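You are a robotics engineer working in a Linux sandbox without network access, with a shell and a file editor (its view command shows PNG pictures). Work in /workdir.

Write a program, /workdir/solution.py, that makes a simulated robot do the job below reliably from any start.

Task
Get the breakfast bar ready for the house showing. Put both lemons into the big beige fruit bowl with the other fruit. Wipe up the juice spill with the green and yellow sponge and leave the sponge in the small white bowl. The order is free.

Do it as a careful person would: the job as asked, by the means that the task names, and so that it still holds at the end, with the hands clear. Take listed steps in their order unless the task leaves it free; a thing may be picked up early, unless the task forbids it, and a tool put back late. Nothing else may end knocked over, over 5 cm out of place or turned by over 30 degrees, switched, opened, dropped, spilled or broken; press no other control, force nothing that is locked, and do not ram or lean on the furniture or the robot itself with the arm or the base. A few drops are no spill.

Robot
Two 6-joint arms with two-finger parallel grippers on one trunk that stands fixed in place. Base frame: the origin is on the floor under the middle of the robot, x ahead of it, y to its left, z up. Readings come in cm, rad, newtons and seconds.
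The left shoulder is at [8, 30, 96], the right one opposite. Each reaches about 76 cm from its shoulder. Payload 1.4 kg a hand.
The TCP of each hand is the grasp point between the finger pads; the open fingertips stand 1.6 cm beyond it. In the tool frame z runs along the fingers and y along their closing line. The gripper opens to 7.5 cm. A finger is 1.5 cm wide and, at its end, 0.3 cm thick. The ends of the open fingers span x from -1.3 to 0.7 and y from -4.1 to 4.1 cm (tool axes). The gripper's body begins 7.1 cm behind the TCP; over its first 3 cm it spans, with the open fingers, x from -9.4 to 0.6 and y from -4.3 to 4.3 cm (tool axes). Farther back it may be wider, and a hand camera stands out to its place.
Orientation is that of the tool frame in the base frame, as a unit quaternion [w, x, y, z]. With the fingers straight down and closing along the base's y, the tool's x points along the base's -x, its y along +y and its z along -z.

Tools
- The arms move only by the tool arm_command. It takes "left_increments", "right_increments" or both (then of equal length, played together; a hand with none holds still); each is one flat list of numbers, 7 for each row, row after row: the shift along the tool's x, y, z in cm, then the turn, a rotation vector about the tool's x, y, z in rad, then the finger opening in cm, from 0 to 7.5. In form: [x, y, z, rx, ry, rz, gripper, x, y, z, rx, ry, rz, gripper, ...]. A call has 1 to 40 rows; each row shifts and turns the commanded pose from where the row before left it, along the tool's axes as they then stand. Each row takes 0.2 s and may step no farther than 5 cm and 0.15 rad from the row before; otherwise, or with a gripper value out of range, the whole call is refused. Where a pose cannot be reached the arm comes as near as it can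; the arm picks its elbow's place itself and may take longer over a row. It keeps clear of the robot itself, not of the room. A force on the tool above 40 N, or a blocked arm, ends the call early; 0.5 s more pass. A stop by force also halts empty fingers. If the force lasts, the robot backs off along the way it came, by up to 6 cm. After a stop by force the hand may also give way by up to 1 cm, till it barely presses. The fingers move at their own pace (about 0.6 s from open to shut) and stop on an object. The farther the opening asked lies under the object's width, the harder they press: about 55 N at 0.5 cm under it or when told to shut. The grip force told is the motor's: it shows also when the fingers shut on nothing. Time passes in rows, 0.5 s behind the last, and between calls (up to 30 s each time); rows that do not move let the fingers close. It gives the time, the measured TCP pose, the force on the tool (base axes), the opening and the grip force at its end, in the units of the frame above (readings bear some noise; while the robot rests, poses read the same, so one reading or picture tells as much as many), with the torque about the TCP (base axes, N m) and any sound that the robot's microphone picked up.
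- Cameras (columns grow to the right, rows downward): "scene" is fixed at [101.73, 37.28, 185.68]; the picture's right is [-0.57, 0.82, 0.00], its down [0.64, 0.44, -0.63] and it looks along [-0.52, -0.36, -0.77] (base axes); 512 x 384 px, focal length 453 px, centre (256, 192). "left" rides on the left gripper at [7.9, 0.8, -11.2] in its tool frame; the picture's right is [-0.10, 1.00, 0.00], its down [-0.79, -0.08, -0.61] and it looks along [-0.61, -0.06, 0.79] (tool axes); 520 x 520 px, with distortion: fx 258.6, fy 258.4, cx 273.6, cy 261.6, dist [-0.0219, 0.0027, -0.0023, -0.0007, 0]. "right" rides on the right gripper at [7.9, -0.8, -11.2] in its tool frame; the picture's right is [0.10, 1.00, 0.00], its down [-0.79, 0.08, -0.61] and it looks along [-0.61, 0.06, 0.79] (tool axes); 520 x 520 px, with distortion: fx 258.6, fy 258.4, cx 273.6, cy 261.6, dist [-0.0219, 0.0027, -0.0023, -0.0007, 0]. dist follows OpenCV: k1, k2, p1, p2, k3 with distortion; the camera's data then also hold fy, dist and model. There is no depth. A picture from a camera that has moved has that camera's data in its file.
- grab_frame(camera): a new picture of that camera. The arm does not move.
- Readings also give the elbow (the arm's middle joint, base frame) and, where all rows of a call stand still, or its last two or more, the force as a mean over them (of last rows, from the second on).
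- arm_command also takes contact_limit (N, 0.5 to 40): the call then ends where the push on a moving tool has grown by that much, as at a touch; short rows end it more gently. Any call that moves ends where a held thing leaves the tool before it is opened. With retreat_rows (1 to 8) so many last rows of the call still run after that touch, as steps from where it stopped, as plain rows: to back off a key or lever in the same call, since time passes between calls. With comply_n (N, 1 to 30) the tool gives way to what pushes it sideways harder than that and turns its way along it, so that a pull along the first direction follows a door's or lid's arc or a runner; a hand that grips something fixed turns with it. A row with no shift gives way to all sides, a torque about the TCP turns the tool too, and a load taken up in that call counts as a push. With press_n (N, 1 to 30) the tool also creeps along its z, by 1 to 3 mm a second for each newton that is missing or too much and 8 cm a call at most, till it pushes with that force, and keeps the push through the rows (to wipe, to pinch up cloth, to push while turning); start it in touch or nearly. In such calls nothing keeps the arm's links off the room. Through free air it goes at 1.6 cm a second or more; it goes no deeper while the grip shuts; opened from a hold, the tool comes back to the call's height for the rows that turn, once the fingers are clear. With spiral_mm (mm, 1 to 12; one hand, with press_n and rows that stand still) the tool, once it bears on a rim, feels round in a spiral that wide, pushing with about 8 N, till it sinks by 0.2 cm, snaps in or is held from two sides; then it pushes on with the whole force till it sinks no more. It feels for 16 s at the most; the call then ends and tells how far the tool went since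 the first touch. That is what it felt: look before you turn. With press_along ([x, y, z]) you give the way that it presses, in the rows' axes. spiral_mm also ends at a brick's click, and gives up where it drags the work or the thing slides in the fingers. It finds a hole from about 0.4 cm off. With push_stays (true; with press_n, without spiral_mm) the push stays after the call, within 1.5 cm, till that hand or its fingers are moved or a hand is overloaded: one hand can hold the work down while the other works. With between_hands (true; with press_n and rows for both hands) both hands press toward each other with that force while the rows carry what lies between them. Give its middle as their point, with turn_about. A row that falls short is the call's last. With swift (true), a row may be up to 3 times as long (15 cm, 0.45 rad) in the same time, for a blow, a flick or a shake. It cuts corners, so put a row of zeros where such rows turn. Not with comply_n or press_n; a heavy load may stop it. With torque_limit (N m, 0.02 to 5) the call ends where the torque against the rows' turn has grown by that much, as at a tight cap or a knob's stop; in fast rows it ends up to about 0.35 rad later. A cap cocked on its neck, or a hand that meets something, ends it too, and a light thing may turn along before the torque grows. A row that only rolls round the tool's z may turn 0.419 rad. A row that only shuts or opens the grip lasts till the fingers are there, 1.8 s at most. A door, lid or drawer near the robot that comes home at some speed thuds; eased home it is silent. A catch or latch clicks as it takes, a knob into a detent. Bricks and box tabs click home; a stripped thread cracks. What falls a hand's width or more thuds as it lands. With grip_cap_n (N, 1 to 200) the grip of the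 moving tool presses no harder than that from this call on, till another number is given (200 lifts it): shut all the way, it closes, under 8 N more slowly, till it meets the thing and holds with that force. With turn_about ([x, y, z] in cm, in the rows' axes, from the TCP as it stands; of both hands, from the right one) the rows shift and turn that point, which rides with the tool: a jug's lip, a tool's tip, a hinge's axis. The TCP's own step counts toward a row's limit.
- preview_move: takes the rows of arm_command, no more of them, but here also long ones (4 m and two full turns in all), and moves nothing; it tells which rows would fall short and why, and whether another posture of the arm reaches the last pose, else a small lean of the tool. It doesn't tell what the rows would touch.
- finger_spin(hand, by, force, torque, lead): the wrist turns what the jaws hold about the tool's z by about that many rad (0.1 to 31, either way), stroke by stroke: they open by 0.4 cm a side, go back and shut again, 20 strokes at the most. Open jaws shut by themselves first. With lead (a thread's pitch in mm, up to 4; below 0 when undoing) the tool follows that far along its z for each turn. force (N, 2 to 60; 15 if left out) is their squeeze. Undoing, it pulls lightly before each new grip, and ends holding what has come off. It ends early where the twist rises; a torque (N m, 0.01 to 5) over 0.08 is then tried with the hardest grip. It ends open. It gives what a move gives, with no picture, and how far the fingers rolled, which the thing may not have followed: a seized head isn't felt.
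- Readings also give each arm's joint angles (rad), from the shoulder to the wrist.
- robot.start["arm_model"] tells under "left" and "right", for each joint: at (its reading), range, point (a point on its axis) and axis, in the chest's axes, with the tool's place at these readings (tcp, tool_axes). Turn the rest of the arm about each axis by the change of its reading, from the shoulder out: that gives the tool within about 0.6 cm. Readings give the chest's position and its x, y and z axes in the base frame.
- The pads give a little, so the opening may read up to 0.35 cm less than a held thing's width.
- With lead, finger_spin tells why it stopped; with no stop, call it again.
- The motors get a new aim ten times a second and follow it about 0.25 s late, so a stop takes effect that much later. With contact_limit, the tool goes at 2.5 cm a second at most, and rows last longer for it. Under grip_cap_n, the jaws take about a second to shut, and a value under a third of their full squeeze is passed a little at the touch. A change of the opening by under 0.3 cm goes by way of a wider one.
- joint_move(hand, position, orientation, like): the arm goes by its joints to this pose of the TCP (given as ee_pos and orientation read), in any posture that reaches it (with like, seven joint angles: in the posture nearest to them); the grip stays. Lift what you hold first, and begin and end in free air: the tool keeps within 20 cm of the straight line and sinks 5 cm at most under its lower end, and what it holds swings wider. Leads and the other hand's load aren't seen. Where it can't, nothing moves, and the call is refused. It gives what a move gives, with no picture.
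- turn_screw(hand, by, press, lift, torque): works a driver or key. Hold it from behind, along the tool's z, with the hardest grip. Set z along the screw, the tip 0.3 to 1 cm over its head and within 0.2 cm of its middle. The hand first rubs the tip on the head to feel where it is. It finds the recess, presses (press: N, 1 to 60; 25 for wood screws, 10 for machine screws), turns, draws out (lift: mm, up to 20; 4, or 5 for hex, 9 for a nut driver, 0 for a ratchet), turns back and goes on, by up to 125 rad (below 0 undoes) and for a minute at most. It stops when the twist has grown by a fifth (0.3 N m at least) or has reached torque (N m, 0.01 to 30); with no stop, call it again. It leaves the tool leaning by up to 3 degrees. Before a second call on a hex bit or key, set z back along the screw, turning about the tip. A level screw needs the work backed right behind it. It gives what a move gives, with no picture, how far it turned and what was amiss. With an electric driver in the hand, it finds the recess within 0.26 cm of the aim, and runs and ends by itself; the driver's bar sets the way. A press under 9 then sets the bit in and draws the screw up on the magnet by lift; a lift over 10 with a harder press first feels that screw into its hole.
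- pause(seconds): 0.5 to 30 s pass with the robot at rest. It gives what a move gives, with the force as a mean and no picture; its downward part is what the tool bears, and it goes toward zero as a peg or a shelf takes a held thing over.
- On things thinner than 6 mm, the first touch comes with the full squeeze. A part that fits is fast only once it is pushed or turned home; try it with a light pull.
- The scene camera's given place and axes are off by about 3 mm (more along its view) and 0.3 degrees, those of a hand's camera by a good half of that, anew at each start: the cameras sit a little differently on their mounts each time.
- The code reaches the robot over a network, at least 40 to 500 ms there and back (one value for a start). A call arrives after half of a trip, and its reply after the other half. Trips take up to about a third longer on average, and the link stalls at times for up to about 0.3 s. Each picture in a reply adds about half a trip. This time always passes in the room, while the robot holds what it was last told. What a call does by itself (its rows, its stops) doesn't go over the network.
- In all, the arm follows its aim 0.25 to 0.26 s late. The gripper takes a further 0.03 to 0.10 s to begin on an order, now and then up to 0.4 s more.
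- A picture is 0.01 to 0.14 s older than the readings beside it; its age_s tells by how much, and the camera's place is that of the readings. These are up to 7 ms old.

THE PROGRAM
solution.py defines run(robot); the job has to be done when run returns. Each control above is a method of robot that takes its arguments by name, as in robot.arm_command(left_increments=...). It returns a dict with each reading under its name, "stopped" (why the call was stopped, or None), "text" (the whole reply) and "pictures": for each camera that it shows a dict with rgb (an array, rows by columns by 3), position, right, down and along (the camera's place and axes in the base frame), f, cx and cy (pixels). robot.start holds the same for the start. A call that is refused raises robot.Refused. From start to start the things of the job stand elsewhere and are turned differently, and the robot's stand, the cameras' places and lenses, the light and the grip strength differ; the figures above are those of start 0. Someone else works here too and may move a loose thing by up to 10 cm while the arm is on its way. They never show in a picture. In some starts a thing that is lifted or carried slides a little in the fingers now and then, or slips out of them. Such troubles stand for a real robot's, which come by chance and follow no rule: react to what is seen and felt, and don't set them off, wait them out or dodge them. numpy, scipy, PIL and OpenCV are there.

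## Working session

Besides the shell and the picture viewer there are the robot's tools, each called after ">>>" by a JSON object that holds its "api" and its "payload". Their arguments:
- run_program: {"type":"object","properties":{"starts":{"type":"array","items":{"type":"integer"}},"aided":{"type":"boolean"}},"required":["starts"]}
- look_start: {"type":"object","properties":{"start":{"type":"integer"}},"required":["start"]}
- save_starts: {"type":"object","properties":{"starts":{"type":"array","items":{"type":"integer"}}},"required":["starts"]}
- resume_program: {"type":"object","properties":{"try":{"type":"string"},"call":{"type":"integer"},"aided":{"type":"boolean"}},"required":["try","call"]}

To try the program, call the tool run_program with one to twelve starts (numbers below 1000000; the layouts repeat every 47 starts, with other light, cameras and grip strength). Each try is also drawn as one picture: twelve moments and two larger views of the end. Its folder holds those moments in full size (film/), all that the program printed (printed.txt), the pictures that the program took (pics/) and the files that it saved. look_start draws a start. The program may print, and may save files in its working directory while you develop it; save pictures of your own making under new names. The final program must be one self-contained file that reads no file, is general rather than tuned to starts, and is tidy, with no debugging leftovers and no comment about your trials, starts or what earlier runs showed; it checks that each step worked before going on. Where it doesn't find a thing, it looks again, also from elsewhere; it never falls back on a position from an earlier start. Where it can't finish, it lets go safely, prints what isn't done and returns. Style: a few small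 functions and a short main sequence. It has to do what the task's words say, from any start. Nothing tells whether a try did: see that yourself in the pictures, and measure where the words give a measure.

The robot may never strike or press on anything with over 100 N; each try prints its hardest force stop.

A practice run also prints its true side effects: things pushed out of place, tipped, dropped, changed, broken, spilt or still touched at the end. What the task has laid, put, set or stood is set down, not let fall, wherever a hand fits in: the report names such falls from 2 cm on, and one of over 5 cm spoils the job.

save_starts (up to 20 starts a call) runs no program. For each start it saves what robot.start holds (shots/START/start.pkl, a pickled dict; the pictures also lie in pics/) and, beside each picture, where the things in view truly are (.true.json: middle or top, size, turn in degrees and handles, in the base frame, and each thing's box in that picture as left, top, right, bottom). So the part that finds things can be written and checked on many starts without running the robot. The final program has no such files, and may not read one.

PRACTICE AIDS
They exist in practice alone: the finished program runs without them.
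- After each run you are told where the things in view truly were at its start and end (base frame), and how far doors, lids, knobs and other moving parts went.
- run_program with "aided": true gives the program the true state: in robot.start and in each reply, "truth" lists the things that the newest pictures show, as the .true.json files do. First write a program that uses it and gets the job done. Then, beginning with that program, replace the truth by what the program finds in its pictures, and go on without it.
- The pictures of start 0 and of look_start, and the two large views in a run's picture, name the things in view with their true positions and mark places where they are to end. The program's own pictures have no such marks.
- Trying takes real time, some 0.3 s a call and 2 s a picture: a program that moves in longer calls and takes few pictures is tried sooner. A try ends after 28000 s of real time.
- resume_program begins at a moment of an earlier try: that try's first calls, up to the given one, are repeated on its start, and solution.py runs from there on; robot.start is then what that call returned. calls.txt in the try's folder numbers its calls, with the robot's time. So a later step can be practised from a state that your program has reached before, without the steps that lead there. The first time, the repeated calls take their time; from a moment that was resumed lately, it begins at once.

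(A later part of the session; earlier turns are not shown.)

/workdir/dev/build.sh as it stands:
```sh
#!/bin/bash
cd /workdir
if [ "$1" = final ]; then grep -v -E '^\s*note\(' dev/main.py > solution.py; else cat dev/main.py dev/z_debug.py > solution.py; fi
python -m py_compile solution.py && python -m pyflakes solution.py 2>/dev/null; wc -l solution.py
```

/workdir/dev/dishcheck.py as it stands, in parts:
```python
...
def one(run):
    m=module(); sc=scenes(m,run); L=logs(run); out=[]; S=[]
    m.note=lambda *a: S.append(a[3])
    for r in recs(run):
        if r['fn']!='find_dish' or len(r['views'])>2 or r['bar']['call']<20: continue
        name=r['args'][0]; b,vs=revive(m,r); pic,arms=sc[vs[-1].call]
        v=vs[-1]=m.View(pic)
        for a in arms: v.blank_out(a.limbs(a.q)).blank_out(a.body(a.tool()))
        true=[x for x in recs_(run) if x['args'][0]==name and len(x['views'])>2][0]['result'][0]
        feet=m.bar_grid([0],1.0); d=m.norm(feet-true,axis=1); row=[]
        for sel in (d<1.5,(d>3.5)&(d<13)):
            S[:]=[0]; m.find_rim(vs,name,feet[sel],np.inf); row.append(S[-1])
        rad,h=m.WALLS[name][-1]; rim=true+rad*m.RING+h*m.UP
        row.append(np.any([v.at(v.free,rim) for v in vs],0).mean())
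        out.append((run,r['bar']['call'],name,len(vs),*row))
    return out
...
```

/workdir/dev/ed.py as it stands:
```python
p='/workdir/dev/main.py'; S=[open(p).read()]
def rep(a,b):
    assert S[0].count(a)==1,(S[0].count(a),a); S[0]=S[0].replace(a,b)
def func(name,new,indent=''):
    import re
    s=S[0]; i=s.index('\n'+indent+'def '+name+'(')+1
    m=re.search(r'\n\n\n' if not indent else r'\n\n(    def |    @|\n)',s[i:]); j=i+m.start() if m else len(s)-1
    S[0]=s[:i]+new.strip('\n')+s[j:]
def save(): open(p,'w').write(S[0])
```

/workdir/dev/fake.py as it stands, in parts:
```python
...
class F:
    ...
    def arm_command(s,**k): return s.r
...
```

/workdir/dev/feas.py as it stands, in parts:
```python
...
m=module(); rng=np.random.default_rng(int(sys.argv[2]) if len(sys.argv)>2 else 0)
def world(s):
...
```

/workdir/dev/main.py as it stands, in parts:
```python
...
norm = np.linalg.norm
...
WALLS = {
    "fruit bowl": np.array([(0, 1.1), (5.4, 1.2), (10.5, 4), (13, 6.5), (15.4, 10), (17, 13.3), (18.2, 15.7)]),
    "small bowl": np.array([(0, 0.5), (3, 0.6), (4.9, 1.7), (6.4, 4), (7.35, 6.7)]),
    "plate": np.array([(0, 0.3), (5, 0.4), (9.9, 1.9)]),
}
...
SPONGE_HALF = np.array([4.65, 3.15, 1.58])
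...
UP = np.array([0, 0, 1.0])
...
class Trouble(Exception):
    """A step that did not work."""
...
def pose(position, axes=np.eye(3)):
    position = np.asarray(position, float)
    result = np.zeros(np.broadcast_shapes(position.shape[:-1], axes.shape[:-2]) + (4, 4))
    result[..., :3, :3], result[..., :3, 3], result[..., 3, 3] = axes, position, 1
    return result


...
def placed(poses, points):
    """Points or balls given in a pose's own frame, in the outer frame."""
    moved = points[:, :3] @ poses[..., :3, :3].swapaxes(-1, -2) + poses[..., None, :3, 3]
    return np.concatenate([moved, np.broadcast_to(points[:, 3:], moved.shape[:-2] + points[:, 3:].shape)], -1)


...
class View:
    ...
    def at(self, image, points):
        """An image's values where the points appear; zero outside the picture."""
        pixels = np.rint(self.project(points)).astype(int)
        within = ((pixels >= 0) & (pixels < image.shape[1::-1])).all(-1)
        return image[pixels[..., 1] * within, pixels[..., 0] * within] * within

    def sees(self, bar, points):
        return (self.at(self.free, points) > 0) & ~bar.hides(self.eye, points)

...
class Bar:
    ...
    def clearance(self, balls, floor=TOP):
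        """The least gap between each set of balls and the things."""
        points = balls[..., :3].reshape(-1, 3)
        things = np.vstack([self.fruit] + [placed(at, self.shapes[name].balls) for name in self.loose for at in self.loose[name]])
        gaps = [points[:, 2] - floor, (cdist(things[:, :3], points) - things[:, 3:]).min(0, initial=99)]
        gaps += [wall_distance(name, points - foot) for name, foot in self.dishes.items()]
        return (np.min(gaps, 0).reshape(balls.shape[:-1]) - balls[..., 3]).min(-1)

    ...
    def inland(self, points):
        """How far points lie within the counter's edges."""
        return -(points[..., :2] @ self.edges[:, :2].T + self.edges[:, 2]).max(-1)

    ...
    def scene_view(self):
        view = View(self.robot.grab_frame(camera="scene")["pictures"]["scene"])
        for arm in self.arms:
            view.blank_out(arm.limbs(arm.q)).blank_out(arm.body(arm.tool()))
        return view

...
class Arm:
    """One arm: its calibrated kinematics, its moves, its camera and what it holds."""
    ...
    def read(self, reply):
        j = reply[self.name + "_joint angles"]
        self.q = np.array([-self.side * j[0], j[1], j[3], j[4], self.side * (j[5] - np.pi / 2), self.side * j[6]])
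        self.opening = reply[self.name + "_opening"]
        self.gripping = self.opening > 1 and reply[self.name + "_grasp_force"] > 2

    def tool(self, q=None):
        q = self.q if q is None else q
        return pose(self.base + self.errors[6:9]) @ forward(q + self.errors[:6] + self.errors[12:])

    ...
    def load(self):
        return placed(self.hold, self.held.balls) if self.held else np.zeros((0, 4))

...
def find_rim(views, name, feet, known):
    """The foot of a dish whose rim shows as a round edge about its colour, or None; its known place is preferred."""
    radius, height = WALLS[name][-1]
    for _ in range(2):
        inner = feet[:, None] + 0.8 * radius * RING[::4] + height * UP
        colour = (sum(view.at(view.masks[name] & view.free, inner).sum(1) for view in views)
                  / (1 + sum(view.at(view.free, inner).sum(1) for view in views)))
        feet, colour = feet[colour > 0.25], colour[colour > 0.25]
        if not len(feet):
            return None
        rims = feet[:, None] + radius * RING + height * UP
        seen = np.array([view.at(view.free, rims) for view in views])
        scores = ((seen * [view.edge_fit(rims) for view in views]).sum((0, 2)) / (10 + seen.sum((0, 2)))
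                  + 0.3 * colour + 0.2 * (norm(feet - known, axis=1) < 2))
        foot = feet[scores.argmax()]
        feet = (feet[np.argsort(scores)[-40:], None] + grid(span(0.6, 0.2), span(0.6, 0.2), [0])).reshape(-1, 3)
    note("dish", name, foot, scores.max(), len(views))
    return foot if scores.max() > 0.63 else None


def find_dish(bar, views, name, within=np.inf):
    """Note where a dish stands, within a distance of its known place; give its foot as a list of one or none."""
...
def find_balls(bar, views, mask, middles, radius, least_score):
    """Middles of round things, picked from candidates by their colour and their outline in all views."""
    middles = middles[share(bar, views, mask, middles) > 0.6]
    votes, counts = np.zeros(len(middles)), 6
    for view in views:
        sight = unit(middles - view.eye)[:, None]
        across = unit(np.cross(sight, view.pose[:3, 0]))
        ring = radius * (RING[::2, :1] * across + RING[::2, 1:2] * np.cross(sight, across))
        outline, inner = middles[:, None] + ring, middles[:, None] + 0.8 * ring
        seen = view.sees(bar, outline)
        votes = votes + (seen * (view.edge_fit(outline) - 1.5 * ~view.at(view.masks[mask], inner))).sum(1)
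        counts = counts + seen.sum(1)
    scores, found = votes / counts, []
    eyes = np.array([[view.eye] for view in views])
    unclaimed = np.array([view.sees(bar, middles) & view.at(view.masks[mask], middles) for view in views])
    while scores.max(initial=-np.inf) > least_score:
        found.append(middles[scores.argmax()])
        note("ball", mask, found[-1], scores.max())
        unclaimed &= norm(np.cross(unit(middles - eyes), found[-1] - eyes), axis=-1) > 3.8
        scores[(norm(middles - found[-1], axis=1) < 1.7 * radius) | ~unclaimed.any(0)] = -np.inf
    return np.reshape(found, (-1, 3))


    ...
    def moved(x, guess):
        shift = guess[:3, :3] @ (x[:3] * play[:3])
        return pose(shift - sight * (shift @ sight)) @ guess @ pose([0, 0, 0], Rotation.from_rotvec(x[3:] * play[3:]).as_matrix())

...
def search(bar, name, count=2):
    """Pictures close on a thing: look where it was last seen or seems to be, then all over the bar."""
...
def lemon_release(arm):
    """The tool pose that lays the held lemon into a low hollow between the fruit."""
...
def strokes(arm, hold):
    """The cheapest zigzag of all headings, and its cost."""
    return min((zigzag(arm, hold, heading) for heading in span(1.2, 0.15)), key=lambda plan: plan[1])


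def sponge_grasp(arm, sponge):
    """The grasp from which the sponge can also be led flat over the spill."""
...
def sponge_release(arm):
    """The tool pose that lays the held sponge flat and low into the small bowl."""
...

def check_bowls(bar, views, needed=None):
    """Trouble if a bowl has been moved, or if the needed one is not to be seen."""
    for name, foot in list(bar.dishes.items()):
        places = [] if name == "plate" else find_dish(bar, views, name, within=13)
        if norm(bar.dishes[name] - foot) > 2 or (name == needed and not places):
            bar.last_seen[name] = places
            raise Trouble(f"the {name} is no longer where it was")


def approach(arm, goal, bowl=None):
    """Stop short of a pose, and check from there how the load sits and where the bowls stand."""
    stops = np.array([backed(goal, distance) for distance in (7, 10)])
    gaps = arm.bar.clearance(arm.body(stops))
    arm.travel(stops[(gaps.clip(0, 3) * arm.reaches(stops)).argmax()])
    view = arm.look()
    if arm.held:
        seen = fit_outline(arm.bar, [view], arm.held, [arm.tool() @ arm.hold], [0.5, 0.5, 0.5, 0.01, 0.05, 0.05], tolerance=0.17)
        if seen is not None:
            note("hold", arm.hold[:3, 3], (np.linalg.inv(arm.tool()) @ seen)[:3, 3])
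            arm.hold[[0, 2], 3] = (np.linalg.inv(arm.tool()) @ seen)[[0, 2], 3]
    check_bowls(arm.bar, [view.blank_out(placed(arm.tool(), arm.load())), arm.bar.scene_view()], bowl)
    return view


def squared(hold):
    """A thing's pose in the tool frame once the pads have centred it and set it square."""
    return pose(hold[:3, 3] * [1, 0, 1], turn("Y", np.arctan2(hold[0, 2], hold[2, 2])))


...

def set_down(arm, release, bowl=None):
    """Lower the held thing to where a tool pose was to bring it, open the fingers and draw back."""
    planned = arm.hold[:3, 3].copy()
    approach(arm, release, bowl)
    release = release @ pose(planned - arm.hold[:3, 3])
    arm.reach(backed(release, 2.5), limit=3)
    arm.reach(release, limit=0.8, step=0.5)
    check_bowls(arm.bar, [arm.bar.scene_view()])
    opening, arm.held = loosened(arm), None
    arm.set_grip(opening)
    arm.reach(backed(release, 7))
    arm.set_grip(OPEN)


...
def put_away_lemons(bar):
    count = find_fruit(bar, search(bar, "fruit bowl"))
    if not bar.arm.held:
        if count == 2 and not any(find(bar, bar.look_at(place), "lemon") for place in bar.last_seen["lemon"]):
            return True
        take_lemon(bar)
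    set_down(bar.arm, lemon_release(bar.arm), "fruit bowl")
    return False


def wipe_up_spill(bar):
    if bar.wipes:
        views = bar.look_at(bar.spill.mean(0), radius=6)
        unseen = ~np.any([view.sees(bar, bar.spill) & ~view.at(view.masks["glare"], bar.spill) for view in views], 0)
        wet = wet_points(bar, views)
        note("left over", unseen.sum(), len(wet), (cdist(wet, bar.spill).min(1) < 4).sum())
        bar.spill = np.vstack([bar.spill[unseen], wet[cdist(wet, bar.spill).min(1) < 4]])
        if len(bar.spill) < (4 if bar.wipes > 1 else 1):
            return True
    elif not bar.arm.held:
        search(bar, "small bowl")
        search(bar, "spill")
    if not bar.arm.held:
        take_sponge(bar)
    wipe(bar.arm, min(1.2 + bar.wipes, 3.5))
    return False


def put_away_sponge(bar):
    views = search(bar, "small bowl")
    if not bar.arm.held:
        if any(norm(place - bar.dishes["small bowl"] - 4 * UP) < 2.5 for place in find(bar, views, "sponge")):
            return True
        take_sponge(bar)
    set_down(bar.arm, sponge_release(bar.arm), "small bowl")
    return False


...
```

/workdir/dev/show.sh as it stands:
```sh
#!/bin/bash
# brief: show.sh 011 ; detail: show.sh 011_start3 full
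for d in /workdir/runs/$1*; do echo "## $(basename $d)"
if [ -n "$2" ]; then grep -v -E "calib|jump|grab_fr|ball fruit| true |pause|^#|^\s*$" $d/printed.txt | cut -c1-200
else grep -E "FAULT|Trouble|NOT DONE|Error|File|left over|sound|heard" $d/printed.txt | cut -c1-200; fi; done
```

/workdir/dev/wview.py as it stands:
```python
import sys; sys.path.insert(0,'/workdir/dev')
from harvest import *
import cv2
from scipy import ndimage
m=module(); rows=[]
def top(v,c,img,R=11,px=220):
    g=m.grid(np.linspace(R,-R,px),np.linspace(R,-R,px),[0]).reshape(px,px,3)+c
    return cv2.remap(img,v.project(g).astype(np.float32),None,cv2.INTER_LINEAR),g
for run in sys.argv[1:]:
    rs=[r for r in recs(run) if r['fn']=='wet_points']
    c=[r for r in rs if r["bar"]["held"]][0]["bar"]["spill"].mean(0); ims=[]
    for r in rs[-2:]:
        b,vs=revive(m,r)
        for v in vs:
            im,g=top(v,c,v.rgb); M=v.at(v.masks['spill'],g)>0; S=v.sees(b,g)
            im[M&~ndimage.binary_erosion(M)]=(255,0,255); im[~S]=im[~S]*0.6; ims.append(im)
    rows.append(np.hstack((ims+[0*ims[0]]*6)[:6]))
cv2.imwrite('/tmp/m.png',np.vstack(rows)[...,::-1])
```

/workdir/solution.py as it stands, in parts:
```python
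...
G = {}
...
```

```bash
cd /workdir/dev && sed -i 's/row.append(np.any(\[v.at(v.free,rim) for v in vs\],0).mean())/row+=[np.any([v.at(v.free,rim) for v in vs],0).mean(), v.at(v.free,rim).mean(), (v.at(v.free,rim)*~b.hides(v.eye,rim+0.3*m.UP)).mean()]/' dishcheck.py && python dishcheck.py 015 017 018 && python - <<'E'
import pickle, numpy as np
np.set_printoptions(precision=2,suppress=True)
R=pickle.load(open('/tmp/dc.pkl','rb'))
for r in sorted(R,key=lambda r:r[4])[:25]: print(r[:4],np.array(r[4:]))
E
```

```text
multiprocessing.pool.RemoteTraceback: 
"""
Traceback (most recent call last):
  File "/workdir/dev/dishcheck.py", line 5, in one
    m=module(); sc=scenes(m,run); L=logs(run); out=[]; S=[]
                   ~~~~~~^^^^^^^
  File "/workdir/dev/selfmask.py", line 6, in scenes
    L=logs(run); err={'left':np.zeros(18),'right':np.zeros(18)}; cam=None; out={}
  File "/workdir/dev/harvest.py", line 36, in logs
    def logs(run): return pickle.load(open('/workdir/runs/'+run+'/log.pkl','rb'))[0]
                                      ~~~~^^^^^^^^^^^^^^^^^^^^^^^^^^^^^^^^^^^^^^
FileNotFoundError: [Errno 2] No such file or directory: '/workdir/runs/015_start96/log.pkl'
"""

The above exception was the direct cause of the following exception:

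Traceback (most recent call last):
  File "/workdir/dev/dishcheck.py", line 25, in <module>
    R=sum(Pool(4).map(one,runs),[]); pickle.dump(R,open('/tmp/dc.pkl','wb'))
          ~~~~~~~~~~~^^^^^^^^^^
FileNotFoundError: [Errno 2] No such file or directory: '/workdir/runs/015_start96/log.pkl'
```

```bash
cd /workdir/dev && python dishcheck.py 017 018 >/dev/null && python - <<'E'
import pickle, numpy as np
np.set_printoptions(precision=2,suppress=True)
R=pickle.load(open('/tmp/dc.pkl','rb'))
for r in sorted(R,key=lambda r:r[4])[:22]: print(r[:4],np.array(r[4:]))
E
df -h /workdir | tail -1
```

```text
('018_start1983', 148, 'small bowl', 2) [0.   0.45 0.06 0.06 0.06]
('018_start365527', 128, 'small bowl', 2) [0.39 0.44 0.08 0.08 0.08]
('018_start365527', 125, 'small bowl', 2) [0.43 0.4  0.08 0.08 0.08]
('018_start1983', 134, 'small bowl', 2) [0.46 0.47 0.17 0.17 0.17]
('018_start1983', 131, 'small bowl', 2) [0.48 0.47 0.15 0.15 0.15]
('017_start61', 144, 'small bowl', 2) [0.56 0.58 0.67 0.25 0.25]
('018_start940533', 112, 'fruit bowl', 2) [0.56 0.41 1.   1.   1.  ]
('018_start705012', 117, 'fruit bowl', 2) [0.57 0.4  0.98 0.94 0.94]
('018_start940533', 148, 'small bowl', 1) [0.58 0.34 0.31 0.31 0.31]
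('018_start14622', 80, 'fruit bowl', 2) [0.58 0.48 0.75 0.69 0.69]
('017_start49', 129, 'fruit bowl', 2) [0.59 0.47 1.   1.   1.  ]
('017_start49', 118, 'fruit bowl', 2) [0.62 0.39 1.   1.   1.  ]
('018_start940533', 42, 'fruit bowl', 2) [0.62 0.49 1.   0.88 0.88]
('017_start61', 144, 'fruit bowl', 2) [0.63 0.48 1.   1.   1.  ]
('017_start54', 118, 'fruit bowl', 2) [0.64 0.4  0.96 0.92 0.92]
('018_start92920', 133, 'small bowl', 2) [0.64 0.49 0.58 0.42 0.42]
('018_start940533', 124, 'fruit bowl', 2) [0.64 0.45 1.   1.   1.  ]
('018_start940533', 30, 'fruit bowl', 2) [0.64 0.48 1.   1.   1.  ]
('018_start705012', 41, 'fruit bowl', 2) [0.64 0.55 0.85 0.75 0.75]
('017_start49', 49, 'fruit bowl', 1) [0.64 0.51 0.81 0.81 0.81]
('018_start365527', 41, 'small bowl', 2) [0.65 0.49 1.   1.   1.  ]
('018_start705012', 81, 'fruit bowl', 2) [0.65 0.48 1.   0.88 0.88]
/dev/vda        252G  6.2G   75G   8% /
```

```bash
cd /workdir/dev && python - <<'E'
from ed import *
func('check_bowls','''def check_bowls(bar, views):
    """Trouble if the pictures show that a bowl has been moved."""
    for name, foot in list(bar.dishes.items()):
        if name != "plate" and find_dish(bar, views, name, within=13) and norm(bar.dishes[name] - foot) > 2:
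            bar.last_seen[name] = [bar.dishes[name]]
            raise Trouble(f"the {name} is no longer where it was")
''')
rep("def approach(arm, goal, bowl=None):","def approach(arm, goal):")
rep("arm.bar.scene_view()], bowl)","arm.bar.scene_view()])")
rep("def set_down(arm, release, bowl=None):","def set_down(arm, release):")
rep("approach(arm, release, bowl)","approach(arm, release)")
rep('lemon_release(bar.arm), "fruit bowl")','lemon_release(bar.arm))')
rep('sponge_release(bar.arm), "small bowl")','sponge_release(bar.arm))')
rep("scores.max() > 0.63 else None",'scores.max() > (0.6 if name == "fruit bowl" else 0.68) else None')
rep('''    elif not bar.arm.held:
        search(bar, "small bowl")
        search(bar, "spill")
    if not''','''    elif not bar.arm.held:
        search(bar, "spill")
    search(bar, "small bowl")
    if not''')
save()
E
grep -n "def wipe_up_spill" -A20 main.py; cat feas.py | head -60
```

```text
1033:def wipe_up_spill(bar):
1034-    if bar.wipes:
1035-        views = bar.look_at(bar.spill.mean(0), radius=6)
1036-        unseen = ~np.any([view.sees(bar, bar.spill) & ~view.at(view.masks["glare"], bar.spill) for view in views], 0)
1037-        wet = wet_points(bar, views)
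1038-        note("left over", unseen.sum(), len(wet), (cdist(wet, bar.spill).min(1) < 4).sum())
1039-        bar.spill = np.vstack([bar.spill[unseen], wet[cdist(wet, bar.spill).min(1) < 4]])
1040-        if len(bar.spill) < (4 if bar.wipes > 1 else 1):
1041-            return True
1042-    elif not bar.arm.held:
1043-        search(bar, "spill")
1044-    search(bar, "small bowl")
1045-    if not bar.arm.held:
1046-        take_sponge(bar)
1047-    wipe(bar.arm, min(1.2 + bar.wipes, 3.5))
1048-    return False
1049-
1050-
1051-def put_away_sponge(bar):
1052-    views = search(bar, "small bowl")
1053-    if not bar.arm.held:
import sys; sys.path.insert(0,'/workdir/dev')
from harvest import *
import json,glob,time
m=module(); rng=np.random.default_rng(int(sys.argv[2]) if len(sys.argv)>2 else 0)
def world(s):
    st=pickle.load(open(f'/workdir/shots/{s}/start.pkl','rb')); T={}
    for f in glob.glob(f'/workdir/shots/{s}/pics/*.true.json'):
        for x in [x for x in json.load(open(f)).values() if isinstance(x,list)][0]: T[x['name']]=x
    b=m.Bar(types.SimpleNamespace(start=st)); c=np.array([*T['fruit bowl']['centre'][:2],92.5])
    if 'cereal bowl' not in T or 'sponge' not in T: return None
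    b.dishes={'fruit bowl':c,'plate':c+[-6,30,0],'small bowl':np.array([*T['cereal bowl']['centre'][:2],92.5])}
    g=m.grid(m.span(4,.3),m.span(5.5,.3),[0]); b.spill=c+[-.5,-26,0]+g[m.norm(g[:,:2]/[4,5.5],axis=1)<1]
    k=np.array(T['sponge']['corners'])[:,:2]; e=max([k[1]-k[0],k[2]-k[1]],key=m.norm)
    return b,c,m.pose(T['sponge']['centre'],m.turn('Z',np.arctan(e[1]/e[0])))
if __name__=='__main__':
  n=bad=0
  for s in range(20):
    w=world(s)
    if not w: continue
    b,c,sp=w; fails=[]
    for k in range(6 if sys.argv[1]=='sponge' else 12):
        a=rng.uniform(0,6.3); d=rng.uniform(4,10)*np.array([np.cos(a),np.sin(a),0])
        if sys.argv[1]=='sponge':
            P=m.pose(d)@sp@m.pose([0,0,0],m.turn('Z',rng.uniform(-.3,.3))); sh=b.shapes['sponge']; b.loose['lemon']=[]
        else:
            L=[m.pose(c+[-11.8,32.7,3.6],m.turn('Z',0.)),m.pose(c+[-2.5,30.8,3.3],m.turn('Z',.65))]; i=k%2
            P=m.pose(d)@L[i]@m.pose([0,0,0],m.turn('Z',rng.uniform(-1.6,1.6))); b.loose['lemon']=L[1:] if i==0 else []; sh=b.shapes['lemon']
            r=m.norm((P[:3,3]-b.dishes['plate'])[:2]); P[2,3]=95.45 if r>10 else 96+max(0,r-4)*.3
        if b.clearance(m.placed(P,sh.balls),0)<(0.5 if sys.argv[1]=='sponge' else -0.3) or P[0,3]<c[0]-24 or m.cdist(b.spill[:,:2],P[None,:2,3]).min()<3: continue
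        n+=1
        try: (m.sponge_grasp(b.arms[0],P) if sys.argv[1]=='sponge' else m.lemon_grasp(b.arms[1],P))
        except m.Trouble: bad+=1; fails.append((P[:2,3].round().tolist(),round(float(m.norm(P[:2,3]-c[:2]))),round(float(np.degrees(np.arctan(P[1,0]/P[0,0]))))))
    print(s,c[:2],round(np.degrees(np.arctan(sp[1,0]/sp[0,0]))),fails,flush=True)
  print(n,bad)
```

```bash
cd /workdir/dev && cat > cover.py <<'E'
import sys; sys.argv=sys.argv[:1]+['x','0']
from feas import *
def coverage(b,arm,hold):
    path,cost=m.strokes(arm,hold); S=path@hold; hit=np.zeros(len(b.spill),bool)
    for A,B in zip(S[:-1],S[1:]):
        for t in np.linspace(0,1,10):
            p=m.placed(np.linalg.inv(A+(B-A)*t),b.spill); hit|=(abs(p[:,:2])<m.SPONGE_HALF[:2]-0.3).all(1)
    return cost,hit.mean()
for s in range(20):
    w=world(s)
    if not w: continue
    b,c,sp=w; arm=b.arms[0]; t=time.time()
    g=m.sponge_grasp(arm,sp); hold=m.squared(np.linalg.inv(g)@sp)
    print(s,c[:2],b.dishes['small bowl'][:2],np.round(coverage(b,arm,hold),3),round(time.time()-t,1),flush=True)
E
python cover.py; python feas.py lemon | tail -1
```

```text
0 [67.  1.] [ 54.6 -41.9] [1.07 1.  ] 3.8
1 [67.  1.] [ 57.1 -43.1] [0.84 1.  ] 3.7
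2 [67.  6.] [ 48.4 -38.2] [0.81 1.  ] 3.7
3 [72.  1.] [ 61.8 -46.7] [1.7  0.98] 3.6
4 [67.  6.] [ 51.6 -38.4] [0.87 1.  ] 3.9
5 [57. 11.] [ 45.9 -40.7] [0.26 1.  ] 3.6
6 [67. 11.] [ 58.9 -42.7] [0.8 1. ] 3.5
7 [67.  6.] [ 53.5 -34. ] [1.93 1.  ] 3.4
8 [57.  1.] [ 49.7 -51.8] [0.3 1. ] 3.4
9 [62.  1.] [ 47.9 -48.3] [0.51 1.  ] 3.5
10 [57. 21.] [ 53.8 -30. ] [0.22 1.  ] 3.6
11 [67. -4.] [ 56.  -54.3] [0.74 1.  ] 3.6
12 [57. 11.] [ 59.  -33.6] [0.34 1.  ] 3.4
13 [57.  1.] [ 58.8 -41.8] [0.76 1.  ] 3.5
14 [67.  1.] [ 51.9 -38.6] [1.76 1.  ] 3.5
15 [57.  1.] [ 54.3 -41.3] [1.03 1.  ] 3.5
16 [57. 11.] [ 55.4 -36.6] [0.27 1.  ] 3.6
17 [57. 11.] [ 49.1 -39.8] [0.29 1.  ] 3.6
18 [57.  1.] [ 46.7 -45.1] [0.6 1. ] 3.5
19 [67. -4.] [ 51.9 -48.5] [0.86 1.  ] 3.5
153 3
```

```bash
cd /workdir && dev/build.sh; python -c "
print([47*k+l for k,l in zip((321,4444,1234,9876,555,12001,77,2718,3141,16180),(2,4,6,7,11,13,15,19,3,14))])"
```

```text
1163 solution.py
[15089, 208872, 58004, 464179, 26096, 564060, 3634, 127765, 147630, 760474]
```

>>> {"api": "run_program", "payload": {"starts": [1983,365527,15089,208872,58004,464179,26096,564060,3634,127765,147630,760474], "aided": true}}

```text
start 1983: the program ran to its end; ended at 347 s after 171 calls; force stops 0; side effects: none; picture: runs/019_start1983/film.png
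truly, at the start (base frame, cm): lemon middle [50.2, 33.7, 96.2], turned 63.0 degrees; fruit bowl middle [62.0, 1.0, 100.5], turned 90.0 degrees; lemon middle [59.5, 31.8, 95.8], turned 140.0 degrees; sponge middle [48.9, -25.3, 94.1]; cereal bowl middle [47.9, -48.3, 95.9], turned 119.0 degrees; side plate middle [56.0, 31.0, 93.5], turned 90.0 degrees; orange middle [54.2, -5.5, 101.8], turned 22.0 degrees; orange middle [58.5, -1.5, 97.5], turned 132.0 degrees; apple middle [62.9, -6.9, 99.6], turned -100.0 degrees; apple middle [54.3, 3.7, 100.0], turned -152.0 degrees; orange middle [60.9, 5.4, 97.7], turned 90.0 degrees; orange middle [65.8, -0.6, 97.6], turned 167.0 degrees
truly, at the end (base frame, cm): lemon middle [51.5, 8.4, 104.3], turned 40.0 degrees; fruit bowl middle [62.0, 1.0, 100.5], turned 90.0 degrees; lemon middle [55.2, 12.7, 106.6], turned 42.0 degrees; sponge middle [47.9, -48.6, 96.6]; cereal bowl middle [47.9, -48.3, 95.9], turned 119.0 degrees; side plate middle [56.0, 31.0, 93.5], turned 90.0 degrees; orange middle [58.0, 10.1, 101.6], turned -52.0 degrees; orange middle [54.1, -5.5, 101.7], turned 22.0 degrees; apple middle [54.3, 3.8, 100.0], turned -152.0 degrees

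start 365527: the program ran to its end; ended at 388 s after 161 calls; force stops 0; side effects: none; picture: runs/019_start365527/film.png
truly, at the start (base frame, cm): lemon middle [45.2, 33.7, 96.2], turned 63.0 degrees; fruit bowl middle [57.0, 1.0, 100.5], turned 90.0 degrees; lemon middle [54.5, 31.8, 95.8], turned 140.0 degrees; sponge middle [37.0, -23.9, 94.1]; cereal bowl middle [49.7, -51.8, 95.9], turned -141.0 degrees; side plate middle [51.0, 31.0, 93.5], turned 90.0 degrees
truly, at the end (base frame, cm): lemon middle [46.7, 8.5, 104.1], turned 48.0 degrees; fruit bowl middle [57.0, 1.0, 100.5], turned 90.0 degrees; lemon middle [45.0, -0.3, 102.9], turned 132.0 degrees; sponge middle [49.9, -51.8, 96.6]; cereal bowl middle [49.7, -51.8, 95.9], turned -141.0 degrees; side plate middle [51.0, 31.0, 93.5], turned 90.0 degrees; orange middle [53.2, 10.3, 101.6], turned -49.0 degrees; orange middle [49.1, -5.5, 101.7], turned 22.0 degrees; apple middle [49.5, 3.8, 100.0], turned -153.0 degrees; apple middle [57.9, -6.9, 99.6], turned -100.0 degrees; orange middle [56.0, 5.4, 97.7], turned 88.0 degrees; orange middle [53.5, -1.5, 97.5], turned 131.0 degrees

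start 15089: the program ran to its end; ended at 353 s after 171 calls; force stops 0; side effects: none; picture: runs/019_start15089/film.png
truly, at the start (base frame, cm): lemon middle [55.2, 38.7, 96.2], turned 63.0 degrees; fruit bowl middle [67.0, 6.0, 100.5], turned 90.0 degrees; lemon middle [64.5, 36.8, 95.8], turned 140.0 degrees; sponge middle [46.5, -19.4, 94.1]; cereal bowl middle [48.4, -38.2, 95.9], turned 13.0 degrees; side plate middle [61.0, 36.0, 93.5], turned 90.0 degrees; orange middle [59.2, -0.5, 101.8], turned 22.0 degrees
truly, at the end (base frame, cm): lemon middle [56.6, 13.4, 103.9], turned 123.0 degrees; fruit bowl middle [67.0, 6.0, 100.5], turned 90.0 degrees; lemon middle [62.1, 18.5, 106.8], turned 93.0 degrees; sponge middle [48.4, -38.3, 96.5]; cereal bowl middle [48.4, -38.2, 95.9], turned 13.0 degrees; side plate middle [61.0, 36.0, 93.5], turned 90.0 degrees; orange middle [63.2, 15.2, 101.6], turned -49.0 degrees; apple middle [59.4, 8.8, 100.0], turned -154.0 degrees

start 208872: the program ran to its end; ended at 319 s after 166 calls; force stops 0; side effects: none; picture: runs/019_start208872/film.png
truly, at the start (base frame, cm): lemon middle [55.2, 38.7, 96.2], turned 63.0 degrees; fruit bowl middle [67.0, 6.0, 100.5], turned 90.0 degrees; lemon middle [64.5, 36.8, 95.8], turned 140.0 degrees; sponge middle [47.7, -19.1, 94.1]; cereal bowl middle [51.6, -38.4, 95.9], turned -15.0 degrees; side plate middle [61.0, 36.0, 93.5], turned 90.0 degrees; orange middle [59.2, -0.5, 101.8], turned 22.0 degrees
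truly, at the end (base frame, cm): lemon middle [56.4, 13.2, 104.6], turned 62.0 degrees; fruit bowl middle [67.0, 6.0, 100.5], turned 90.0 degrees; lemon middle [54.8, 4.2, 103.3], turned 127.0 degrees; sponge middle [51.7, -38.2, 96.5]; cereal bowl middle [51.6, -38.4, 95.9], turned -15.0 degrees; side plate middle [61.0, 36.0, 93.5], turned 90.0 degrees; orange middle [62.9, 15.1, 101.6], turned -52.0 degrees; apple middle [59.4, 8.7, 100.0], turned -151.0 degrees

start 58004: the program ran to its end; ended at 344 s after 159 calls; force stops 0; side effects: none; picture: runs/019_start58004/film.png
truly, at the start (base frame, cm): lemon middle [55.2, 43.7, 96.2], turned 63.0 degrees; fruit bowl middle [67.0, 11.0, 100.5], turned 90.0 degrees; lemon middle [64.5, 41.8, 95.8], turned 140.0 degrees; sponge middle [50.2, -23.1, 94.1]; cereal bowl middle [58.9, -42.7, 95.9], turned -134.0 degrees; side plate middle [61.0, 41.0, 93.5], turned 90.0 degrees
truly, at the end (base frame, cm): lemon middle [56.5, 18.4, 104.3], turned 43.0 degrees; fruit bowl middle [67.0, 11.0, 100.5], turned 90.0 degrees; lemon middle [61.7, 23.7, 106.6], turned 71.0 degrees; sponge middle [59.0, -42.9, 96.5]; cereal bowl middle [58.9, -42.7, 95.9], turned -134.0 degrees; side plate middle [61.0, 41.0, 93.5], turned 90.0 degrees; orange middle [63.0, 20.2, 101.6], turned -51.0 degrees; apple middle [59.4, 13.8, 100.0], turned -153.0 degrees; orange middle [66.0, 15.4, 97.7], turned 90.0 degrees; orange middle [59.1, 4.5, 101.8], turned 22.0 degrees

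start 464179: the program ran to its end; ended at 315 s after 163 calls; force stops 0; side effects: none; picture: runs/019_start464179/film.png
truly, at the start (base frame, cm): lemon middle [55.2, 38.7, 96.2], turned 63.0 degrees; fruit bowl middle [67.0, 6.0, 100.5], turned 90.0 degrees; lemon middle [64.5, 36.8, 95.8], turned 140.0 degrees; sponge middle [53.7, -19.4, 94.1]; cereal bowl middle [53.5, -34.0, 95.9], turned 97.0 degrees; side plate middle [61.0, 36.0, 93.5], turned 90.0 degrees; orange middle [59.2, -0.5, 101.8], turned 22.0 degrees
truly, at the end (base frame, cm): lemon middle [56.9, 13.9, 104.5], turned 31.0 degrees; fruit bowl middle [67.0, 6.0, 100.5], turned 90.0 degrees; lemon middle [55.1, 4.8, 103.1], turned 103.0 degrees; sponge middle [54.0, -34.1, 96.6]; cereal bowl middle [53.5, -34.0, 95.9], turned 97.0 degrees; side plate middle [61.0, 36.0, 93.5], turned 90.0 degrees; orange middle [63.2, 15.3, 101.6], turned -49.0 degrees; apple middle [59.5, 8.9, 100.0], turned -154.0 degrees

start 26096: the program ran to its end; ended at 340 s after 167 calls; force stops 0; side effects: none; picture: runs/019_start26096/film.png
truly, at the start (base frame, cm): lemon middle [55.2, 28.7, 96.2], turned 63.0 degrees; fruit bowl middle [67.0, -4.0, 100.5], turned 90.0 degrees; lemon middle [64.5, 26.8, 95.8], turned 140.0 degrees; sponge middle [51.4, -32.9, 94.1]; cereal bowl middle [56.0, -54.3, 95.9], turned -5.0 degrees; side plate middle [61.0, 26.0, 93.5], turned 90.0 degrees; orange middle [59.2, -10.5, 101.8], turned 22.0 degrees; orange middle [63.5, -6.5, 97.5], turned 132.0 degrees; apple middle [59.3, -1.3, 100.0], turned -152.0 degrees; apple middle [67.9, -11.9, 99.6], turned -100.0 degrees; orange middle [62.8, 5.1, 101.6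], turned -53.0 degrees
truly, at the end (base frame, cm): lemon middle [56.8, 3.0, 104.8], turned 68.0 degrees; fruit bowl middle [67.0, -4.0, 100.5], turned 90.0 degrees; lemon middle [62.6, 8.8, 106.4], turned 153.0 degrees; sponge middle [56.1, -54.5, 96.5]; cereal bowl middle [56.0, -54.3, 95.9], turned -5.0 degrees; side plate middle [61.0, 26.0, 93.5], turned 90.0 degrees; orange middle [59.1, -10.5, 101.7], turned 22.0 degrees

start 564060: the program ran to its end; ended at 314 s after 160 calls; force stops 0; side effects: none; picture: runs/019_start564060/film.png
truly, at the start (base frame, cm): lemon middle [45.2, 33.7, 96.2], turned 63.0 degrees; fruit bowl middle [57.0, 1.0, 100.5], turned 90.0 degrees; lemon middle [54.5, 31.8, 95.8], turned 140.0 degrees; sponge middle [41.1, -24.3, 94.1]; cereal bowl middle [58.8, -41.8, 95.9], turned 88.0 degrees; side plate middle [51.0, 31.0, 93.5], turned 90.0 degrees; orange middle [52.8, 10.1, 101.6], turned -53.0 degrees
truly, at the end (base frame, cm): lemon middle [46.5, 8.3, 104.2], turned 45.0 degrees; fruit bowl middle [57.0, 1.0, 100.5], turned 90.0 degrees; lemon middle [45.0, -0.3, 102.9], turned 134.0 degrees; sponge middle [59.1, -41.8, 96.6]; cereal bowl middle [58.9, -41.8, 95.9], turned 87.0 degrees; side plate middle [51.0, 31.0, 93.5], turned 90.0 degrees; orange middle [53.0, 10.2, 101.6], turned -51.0 degrees; orange middle [49.2, -5.5, 101.7], turned 22.0 degrees; apple middle [49.4, 3.8, 100.0], turned -152.0 degrees; apple middle [58.0, -6.9, 99.6], turned -100.0 degrees; orange middle [56.0, 5.4, 97.7], turned 89.0 degrees; orange middle [53.5, -1.5, 97.5], turned 132.0 degrees

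start 3634: the program ran to its end; ended at 321 s after 161 calls; force stops 0; side effects: none; picture: runs/019_start3634/film.png
truly, at the start (base frame, cm): lemon middle [45.2, 33.7, 96.2], turned 63.0 degrees; fruit bowl middle [57.0, 1.0, 100.5], turned 90.0 degrees; lemon middle [54.5, 31.8, 95.8], turned 140.0 degrees; sponge middle [40.8, -24.9, 94.1]; cereal bowl middle [54.3, -41.3, 95.9], turned -69.0 degrees; side plate middle [51.0, 31.0, 93.5], turned 90.0 degrees; orange middle [52.8, 10.1, 101.6], turned -53.0 degrees
truly, at the end (base frame, cm): lemon middle [46.5, 8.4, 104.2], turned 41.0 degrees; fruit bowl middle [57.0, 1.0, 100.5], turned 90.0 degrees; lemon middle [45.4, -0.4, 103.7], turned 126.0 degrees; sponge middle [54.5, -41.6, 96.5]; cereal bowl middle [54.3, -41.3, 95.9], turned -69.0 degrees; side plate middle [51.0, 31.0, 93.5], turned 90.0 degrees; orange middle [53.1, 10.2, 101.6], turned -50.0 degrees; orange middle [49.2, -5.5, 101.7], turned 21.0 degrees; apple middle [49.5, 3.8, 100.0], turned -153.0 degrees; apple middle [57.9, -6.9, 99.6], turned -100.0 degrees; orange middle [56.0, 5.4, 97.7], turned 89.0 degrees; orange middle [53.5, -1.6, 97.5], turned 132.0 degrees

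start 127765: the program ran to its end; ended at 368 s after 168 calls; force stops 0; side effects: none; picture: runs/019_start127765/film.png
truly, at the start (base frame, cm): lemon middle [55.2, 28.7, 96.2], turned 63.0 degrees; fruit bowl middle [67.0, -4.0, 100.5], turned 90.0 degrees; lemon middle [64.5, 26.8, 95.8], turned 140.0 degrees; sponge middle [49.0, -29.7, 94.1]; cereal bowl middle [51.9, -48.5, 95.9], turned -135.0 degrees; side plate middle [61.0, 26.0, 93.5], turned 90.0 degrees; orange middle [59.2, -10.5, 101.8], turned 22.0 degrees; orange middle [63.5, -6.5, 97.5], turned 132.0 degrees; apple middle [59.3, -1.3, 100.0], turned -152.0 degrees; orange middle [62.8, 5.1, 101.6], turned -53.0 degrees; apple middle [67.9, -11.9, 99.6], turned -100.0 degrees
truly, at the end (base frame, cm): lemon middle [56.6, 3.4, 104.1], turned 54.0 degrees; fruit bowl middle [67.0, -4.0, 100.5], turned 90.0 degrees; lemon middle [55.3, -5.3, 103.3], turned 46.0 degrees; sponge middle [52.0, -48.6, 96.5]; cereal bowl middle [51.9, -48.5, 95.9], turned -135.0 degrees; side plate middle [61.0, 26.0, 93.5], turned 90.0 degrees; orange middle [59.4, -10.7, 101.7], turned 21.0 degrees

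start 147630: the program ran to its end; ended at 339 s after 169 calls; force stops 0; side effects: none; picture: runs/019_start147630/film.png
truly, at the start (base frame, cm): lemon middle [60.2, 33.7, 96.2], turned 63.0 degrees; fruit bowl middle [72.0, 1.0, 100.5], turned 90.0 degrees; lemon middle [69.5, 31.8, 95.8], turned 140.0 degrees; sponge middle [53.9, -23.4, 94.1]; cereal bowl middle [61.8, -46.7, 95.9], turned 113.0 degrees; orange middle [64.2, -5.5, 101.8], turned 22.0 degrees; orange middle [68.5, -1.5, 97.5], turned 132.0 degrees; side plate middle [66.0, 31.0, 93.5], turned 90.0 degrees; apple middle [72.9, -6.9, 99.6], turned -100.0 degrees; apple middle [64.3, 3.7, 100.0], turned -152.0 degrees
truly, at the end (base frame, cm): lemon middle [61.3, 7.9, 104.6], turned 68.0 degrees; fruit bowl middle [72.0, 1.0, 100.5], turned 90.0 degrees; lemon middle [67.3, 13.7, 106.6], turned 92.0 degrees; sponge middle [62.4, -47.0, 96.6]; cereal bowl middle [61.8, -46.7, 95.9], turned 113.0 degrees; side plate middle [66.0, 31.0, 93.5], turned 90.0 degrees

start 760474: the program ran to its end; ended at 345 s after 179 calls; force stops 0; side effects: none; picture: runs/019_start760474/film.png
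truly, at the start (base frame, cm): lemon middle [55.2, 33.7, 96.2], turned 63.0 degrees; fruit bowl middle [67.0, 1.0, 100.5], turned 90.0 degrees; lemon middle [64.5, 31.8, 95.8], turned 140.0 degrees; sponge middle [53.9, -24.8, 94.1]; cereal bowl middle [51.9, -38.6, 95.9], turned -12.0 degrees; side plate middle [61.0, 31.0, 93.5], turned 90.0 degrees; orange middle [59.2, -5.5, 101.8], turned 22.0 degrees; orange middle [62.8, 10.1, 101.6], turned -53.0 degrees; apple middle [59.3, 3.7, 100.0], turned -152.0 degrees; orange middle [65.9, 5.4, 97.7], turned 90.0 degrees; orange middle [63.5, -1.5, 97.5], turned 132.0 degrees
truly, at the end (base frame, cm): lemon middle [56.4, 7.9, 104.6], turned 75.0 degrees; fruit bowl middle [67.0, 1.0, 100.5], turned 90.0 degrees; lemon middle [60.4, 12.9, 106.8], turned 97.0 degrees; sponge middle [52.1, -38.6, 96.5]; cereal bowl middle [51.9, -38.6, 95.9], turned -12.0 degrees; side plate middle [61.0, 31.0, 93.5], turned 90.0 degrees; orange middle [63.0, 10.1, 101.6], turned -51.0 degrees; orange middle [59.2, -5.6, 101.8], turned 21.0 degrees
```

```bash
cd /workdir && dev/show.sh 019 && python dev/wview.py $(cd runs; ls -d 019_*) && python - <<'E'
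import cv2,numpy as np
a=cv2.imread('/tmp/m.png'); a=np.hstack([a[:,:220],a[:,660:1100]]); h=len(a)//2
cv2.imwrite('/tmp/m.png',np.hstack([a[:h],a[h:]]))
E
```

```text
## 019_start127765
    left over 0 0 0
## 019_start147630
    left over 0 0 0
## 019_start15089
    left over 0 13 0
## 019_start1983
    left over 0 0 0
## 019_start208872
    left over 0 0 0
## 019_start26096
    left over 0 0 0
## 019_start3634
    left over 0 0 0
## 019_start365527
    left over 0 0 0
## 019_start464179
    left over 0 0 0
## 019_start564060
    left over 0 2 0
## 019_start58004
    left over 0 0 0
## 019_start760474
    left over 0 30 29
    left over 0 1 0
```

View /tmp/m.png

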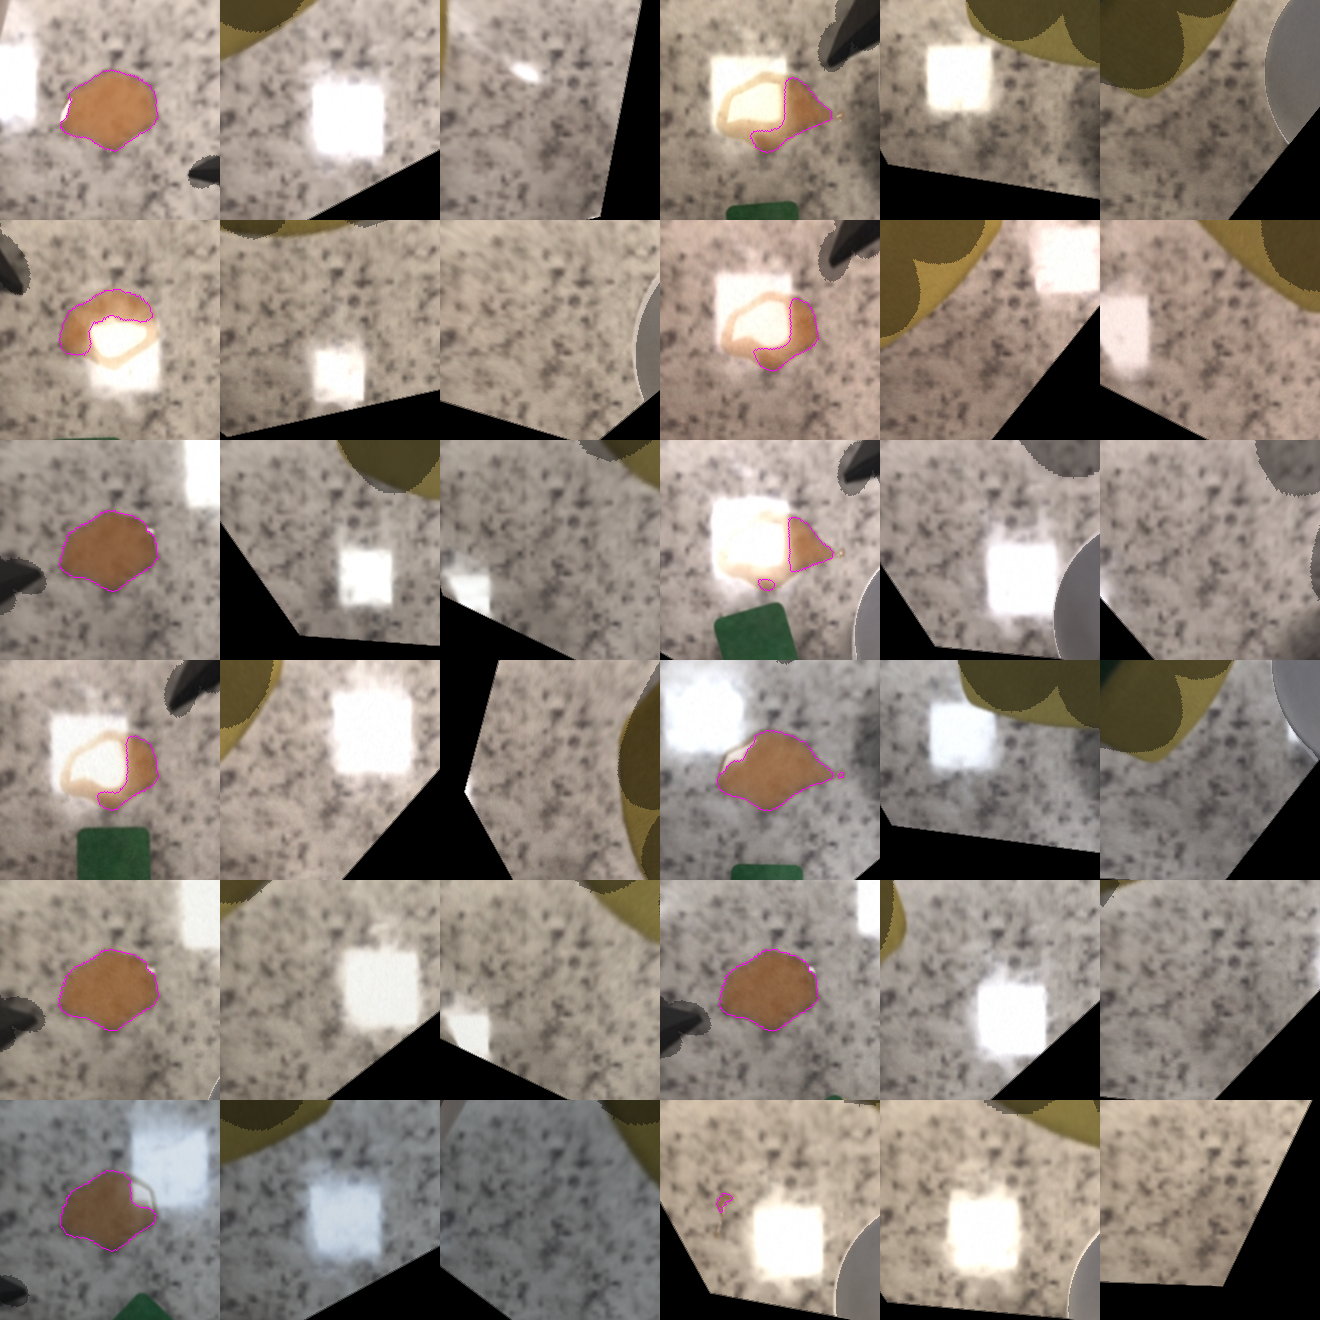

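```bash
cd /workdir/dev && cp main.py old/main_019.py && python - <<'E'
from ed import *
rep('''        unseen = ~np.any([view.sees(bar, bar.spill) & ~view.at(view.masks["glare"], bar.spill) for view in views], 0)
''','''        for view in views:
            view.free[view.masks["sponge"] | view.masks["glare"] & ~view.masks["spill"]] = 0
        unseen = ~np.any([view.sees(bar, bar.spill) for view in views], 0)
''')
save()
E
cat > y_move.py <<'E'


# ---- fake a moved thing: shift its believed place once after it was searched
import inspect
_search = search
def search(bar, name, count=2):
    views = _search(bar, name, count)
    if 'todo' not in G:
        G['rng'] = np.random.default_rng(int(np.sum(bar.robot.start['pictures']['scene']['rgb'])))
        G['todo'] = {('lemon', 'take_lemon'), ('sponge', 'take_sponge'), ('small bowl', 'put_away_sponge')}
    key = (name, inspect.stack()[1].function)
    if key in G['todo']:
        G['todo'].remove(key)
        for _ in range(200):
            a = G['rng'].uniform(0, 6.3); d = G['rng'].uniform(2, 10) * np.array([np.cos(a), np.sin(a), 0])
            if name in WALLS:
                p = bar.dishes[name] + d
                if bar.inland(p) > 8 and norm(p - bar.dishes['fruit bowl']) > 24: bar.dishes[name] = p; bar.last_seen[name] = [p]; break
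            else:
                things = bar.loose[name]; i = int(np.argmin([t[0, 3] for t in things])); P = pose(d) @ things[i]
                bar.loose[name] = things[:i] + things[i + 1:]
                ok = bar.inland(P[:3, 3]) > 5 and bar.clearance(placed(pose(UP) @ P, bar.shapes[name].balls), 0) > 0
                bar.loose[name] = things
                if ok: things[i] = P; break
        print('FAULT shifted belief of', name, d)
    return views
E
cat > y_fault.py <<'E'


# ---- fault injection: (thing, calling function, nth such call, share of rows before the drop)
import inspect
SETS = [
 [('lemon','take',1,0.8), ('sponge','approach',1,0.6)],
 [('lemon','approach',1,0.2), ('sponge','wipe',3,0.5)],
 [('lemon','set_down',1,0.5), ('sponge','look_at',2,0.7)],
 [('lemon','take',3,0.7), ('sponge','look_at',3,0.8)],
 [('lemon','approach',2,0.95), ('sponge','approach',2,0.8)],
 [('lemon','approach',2,0.2), ('sponge','look_at',4,0.6)],
]
_send = Arm.send
def send(self, points):
    if 'faults' not in G:
        i = int(np.sum(self.robot.start['pictures']['scene']['rgb'])) % len(SETS)
        G['faults'] = [list(f) for f in SETS[i]]; print('FAULTS', SETS[i])
    if self.held:
        caller = [f.function for f in inspect.stack() if f.function in ('take','approach','wipe','look_at','set_down')]
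        for f in G['faults']:
            if caller and f[0] == self.held.name and f[1] == caller[0]:
                f[2] -= 1
                if f[2] == 0:
                    key = self.name + '_increments'
                    rows = np.reshape(self.rows(points)[key], (-1, 7)).tolist()[:36]; i = int(f[3] * len(rows)); g = rows[0][6]
                    rows = rows[:i + 1] + [[0] * 6 + [7.5]] * 2 + [[0] * 6 + [g]]
                    r = self.robot.arm_command(**{key: np.ravel(rows).tolist()}); self.read(self.robot.pause(seconds=1.0))
                    print('FAULT now', f[:2], self.tool()[:3, 3])
                    points = np.array([self.q, self.q])
    return _send(self, points)
Arm.send = send
E
./build.sh; cat y_move.py >> ../solution.py
```

```text
1165 solution.py
```

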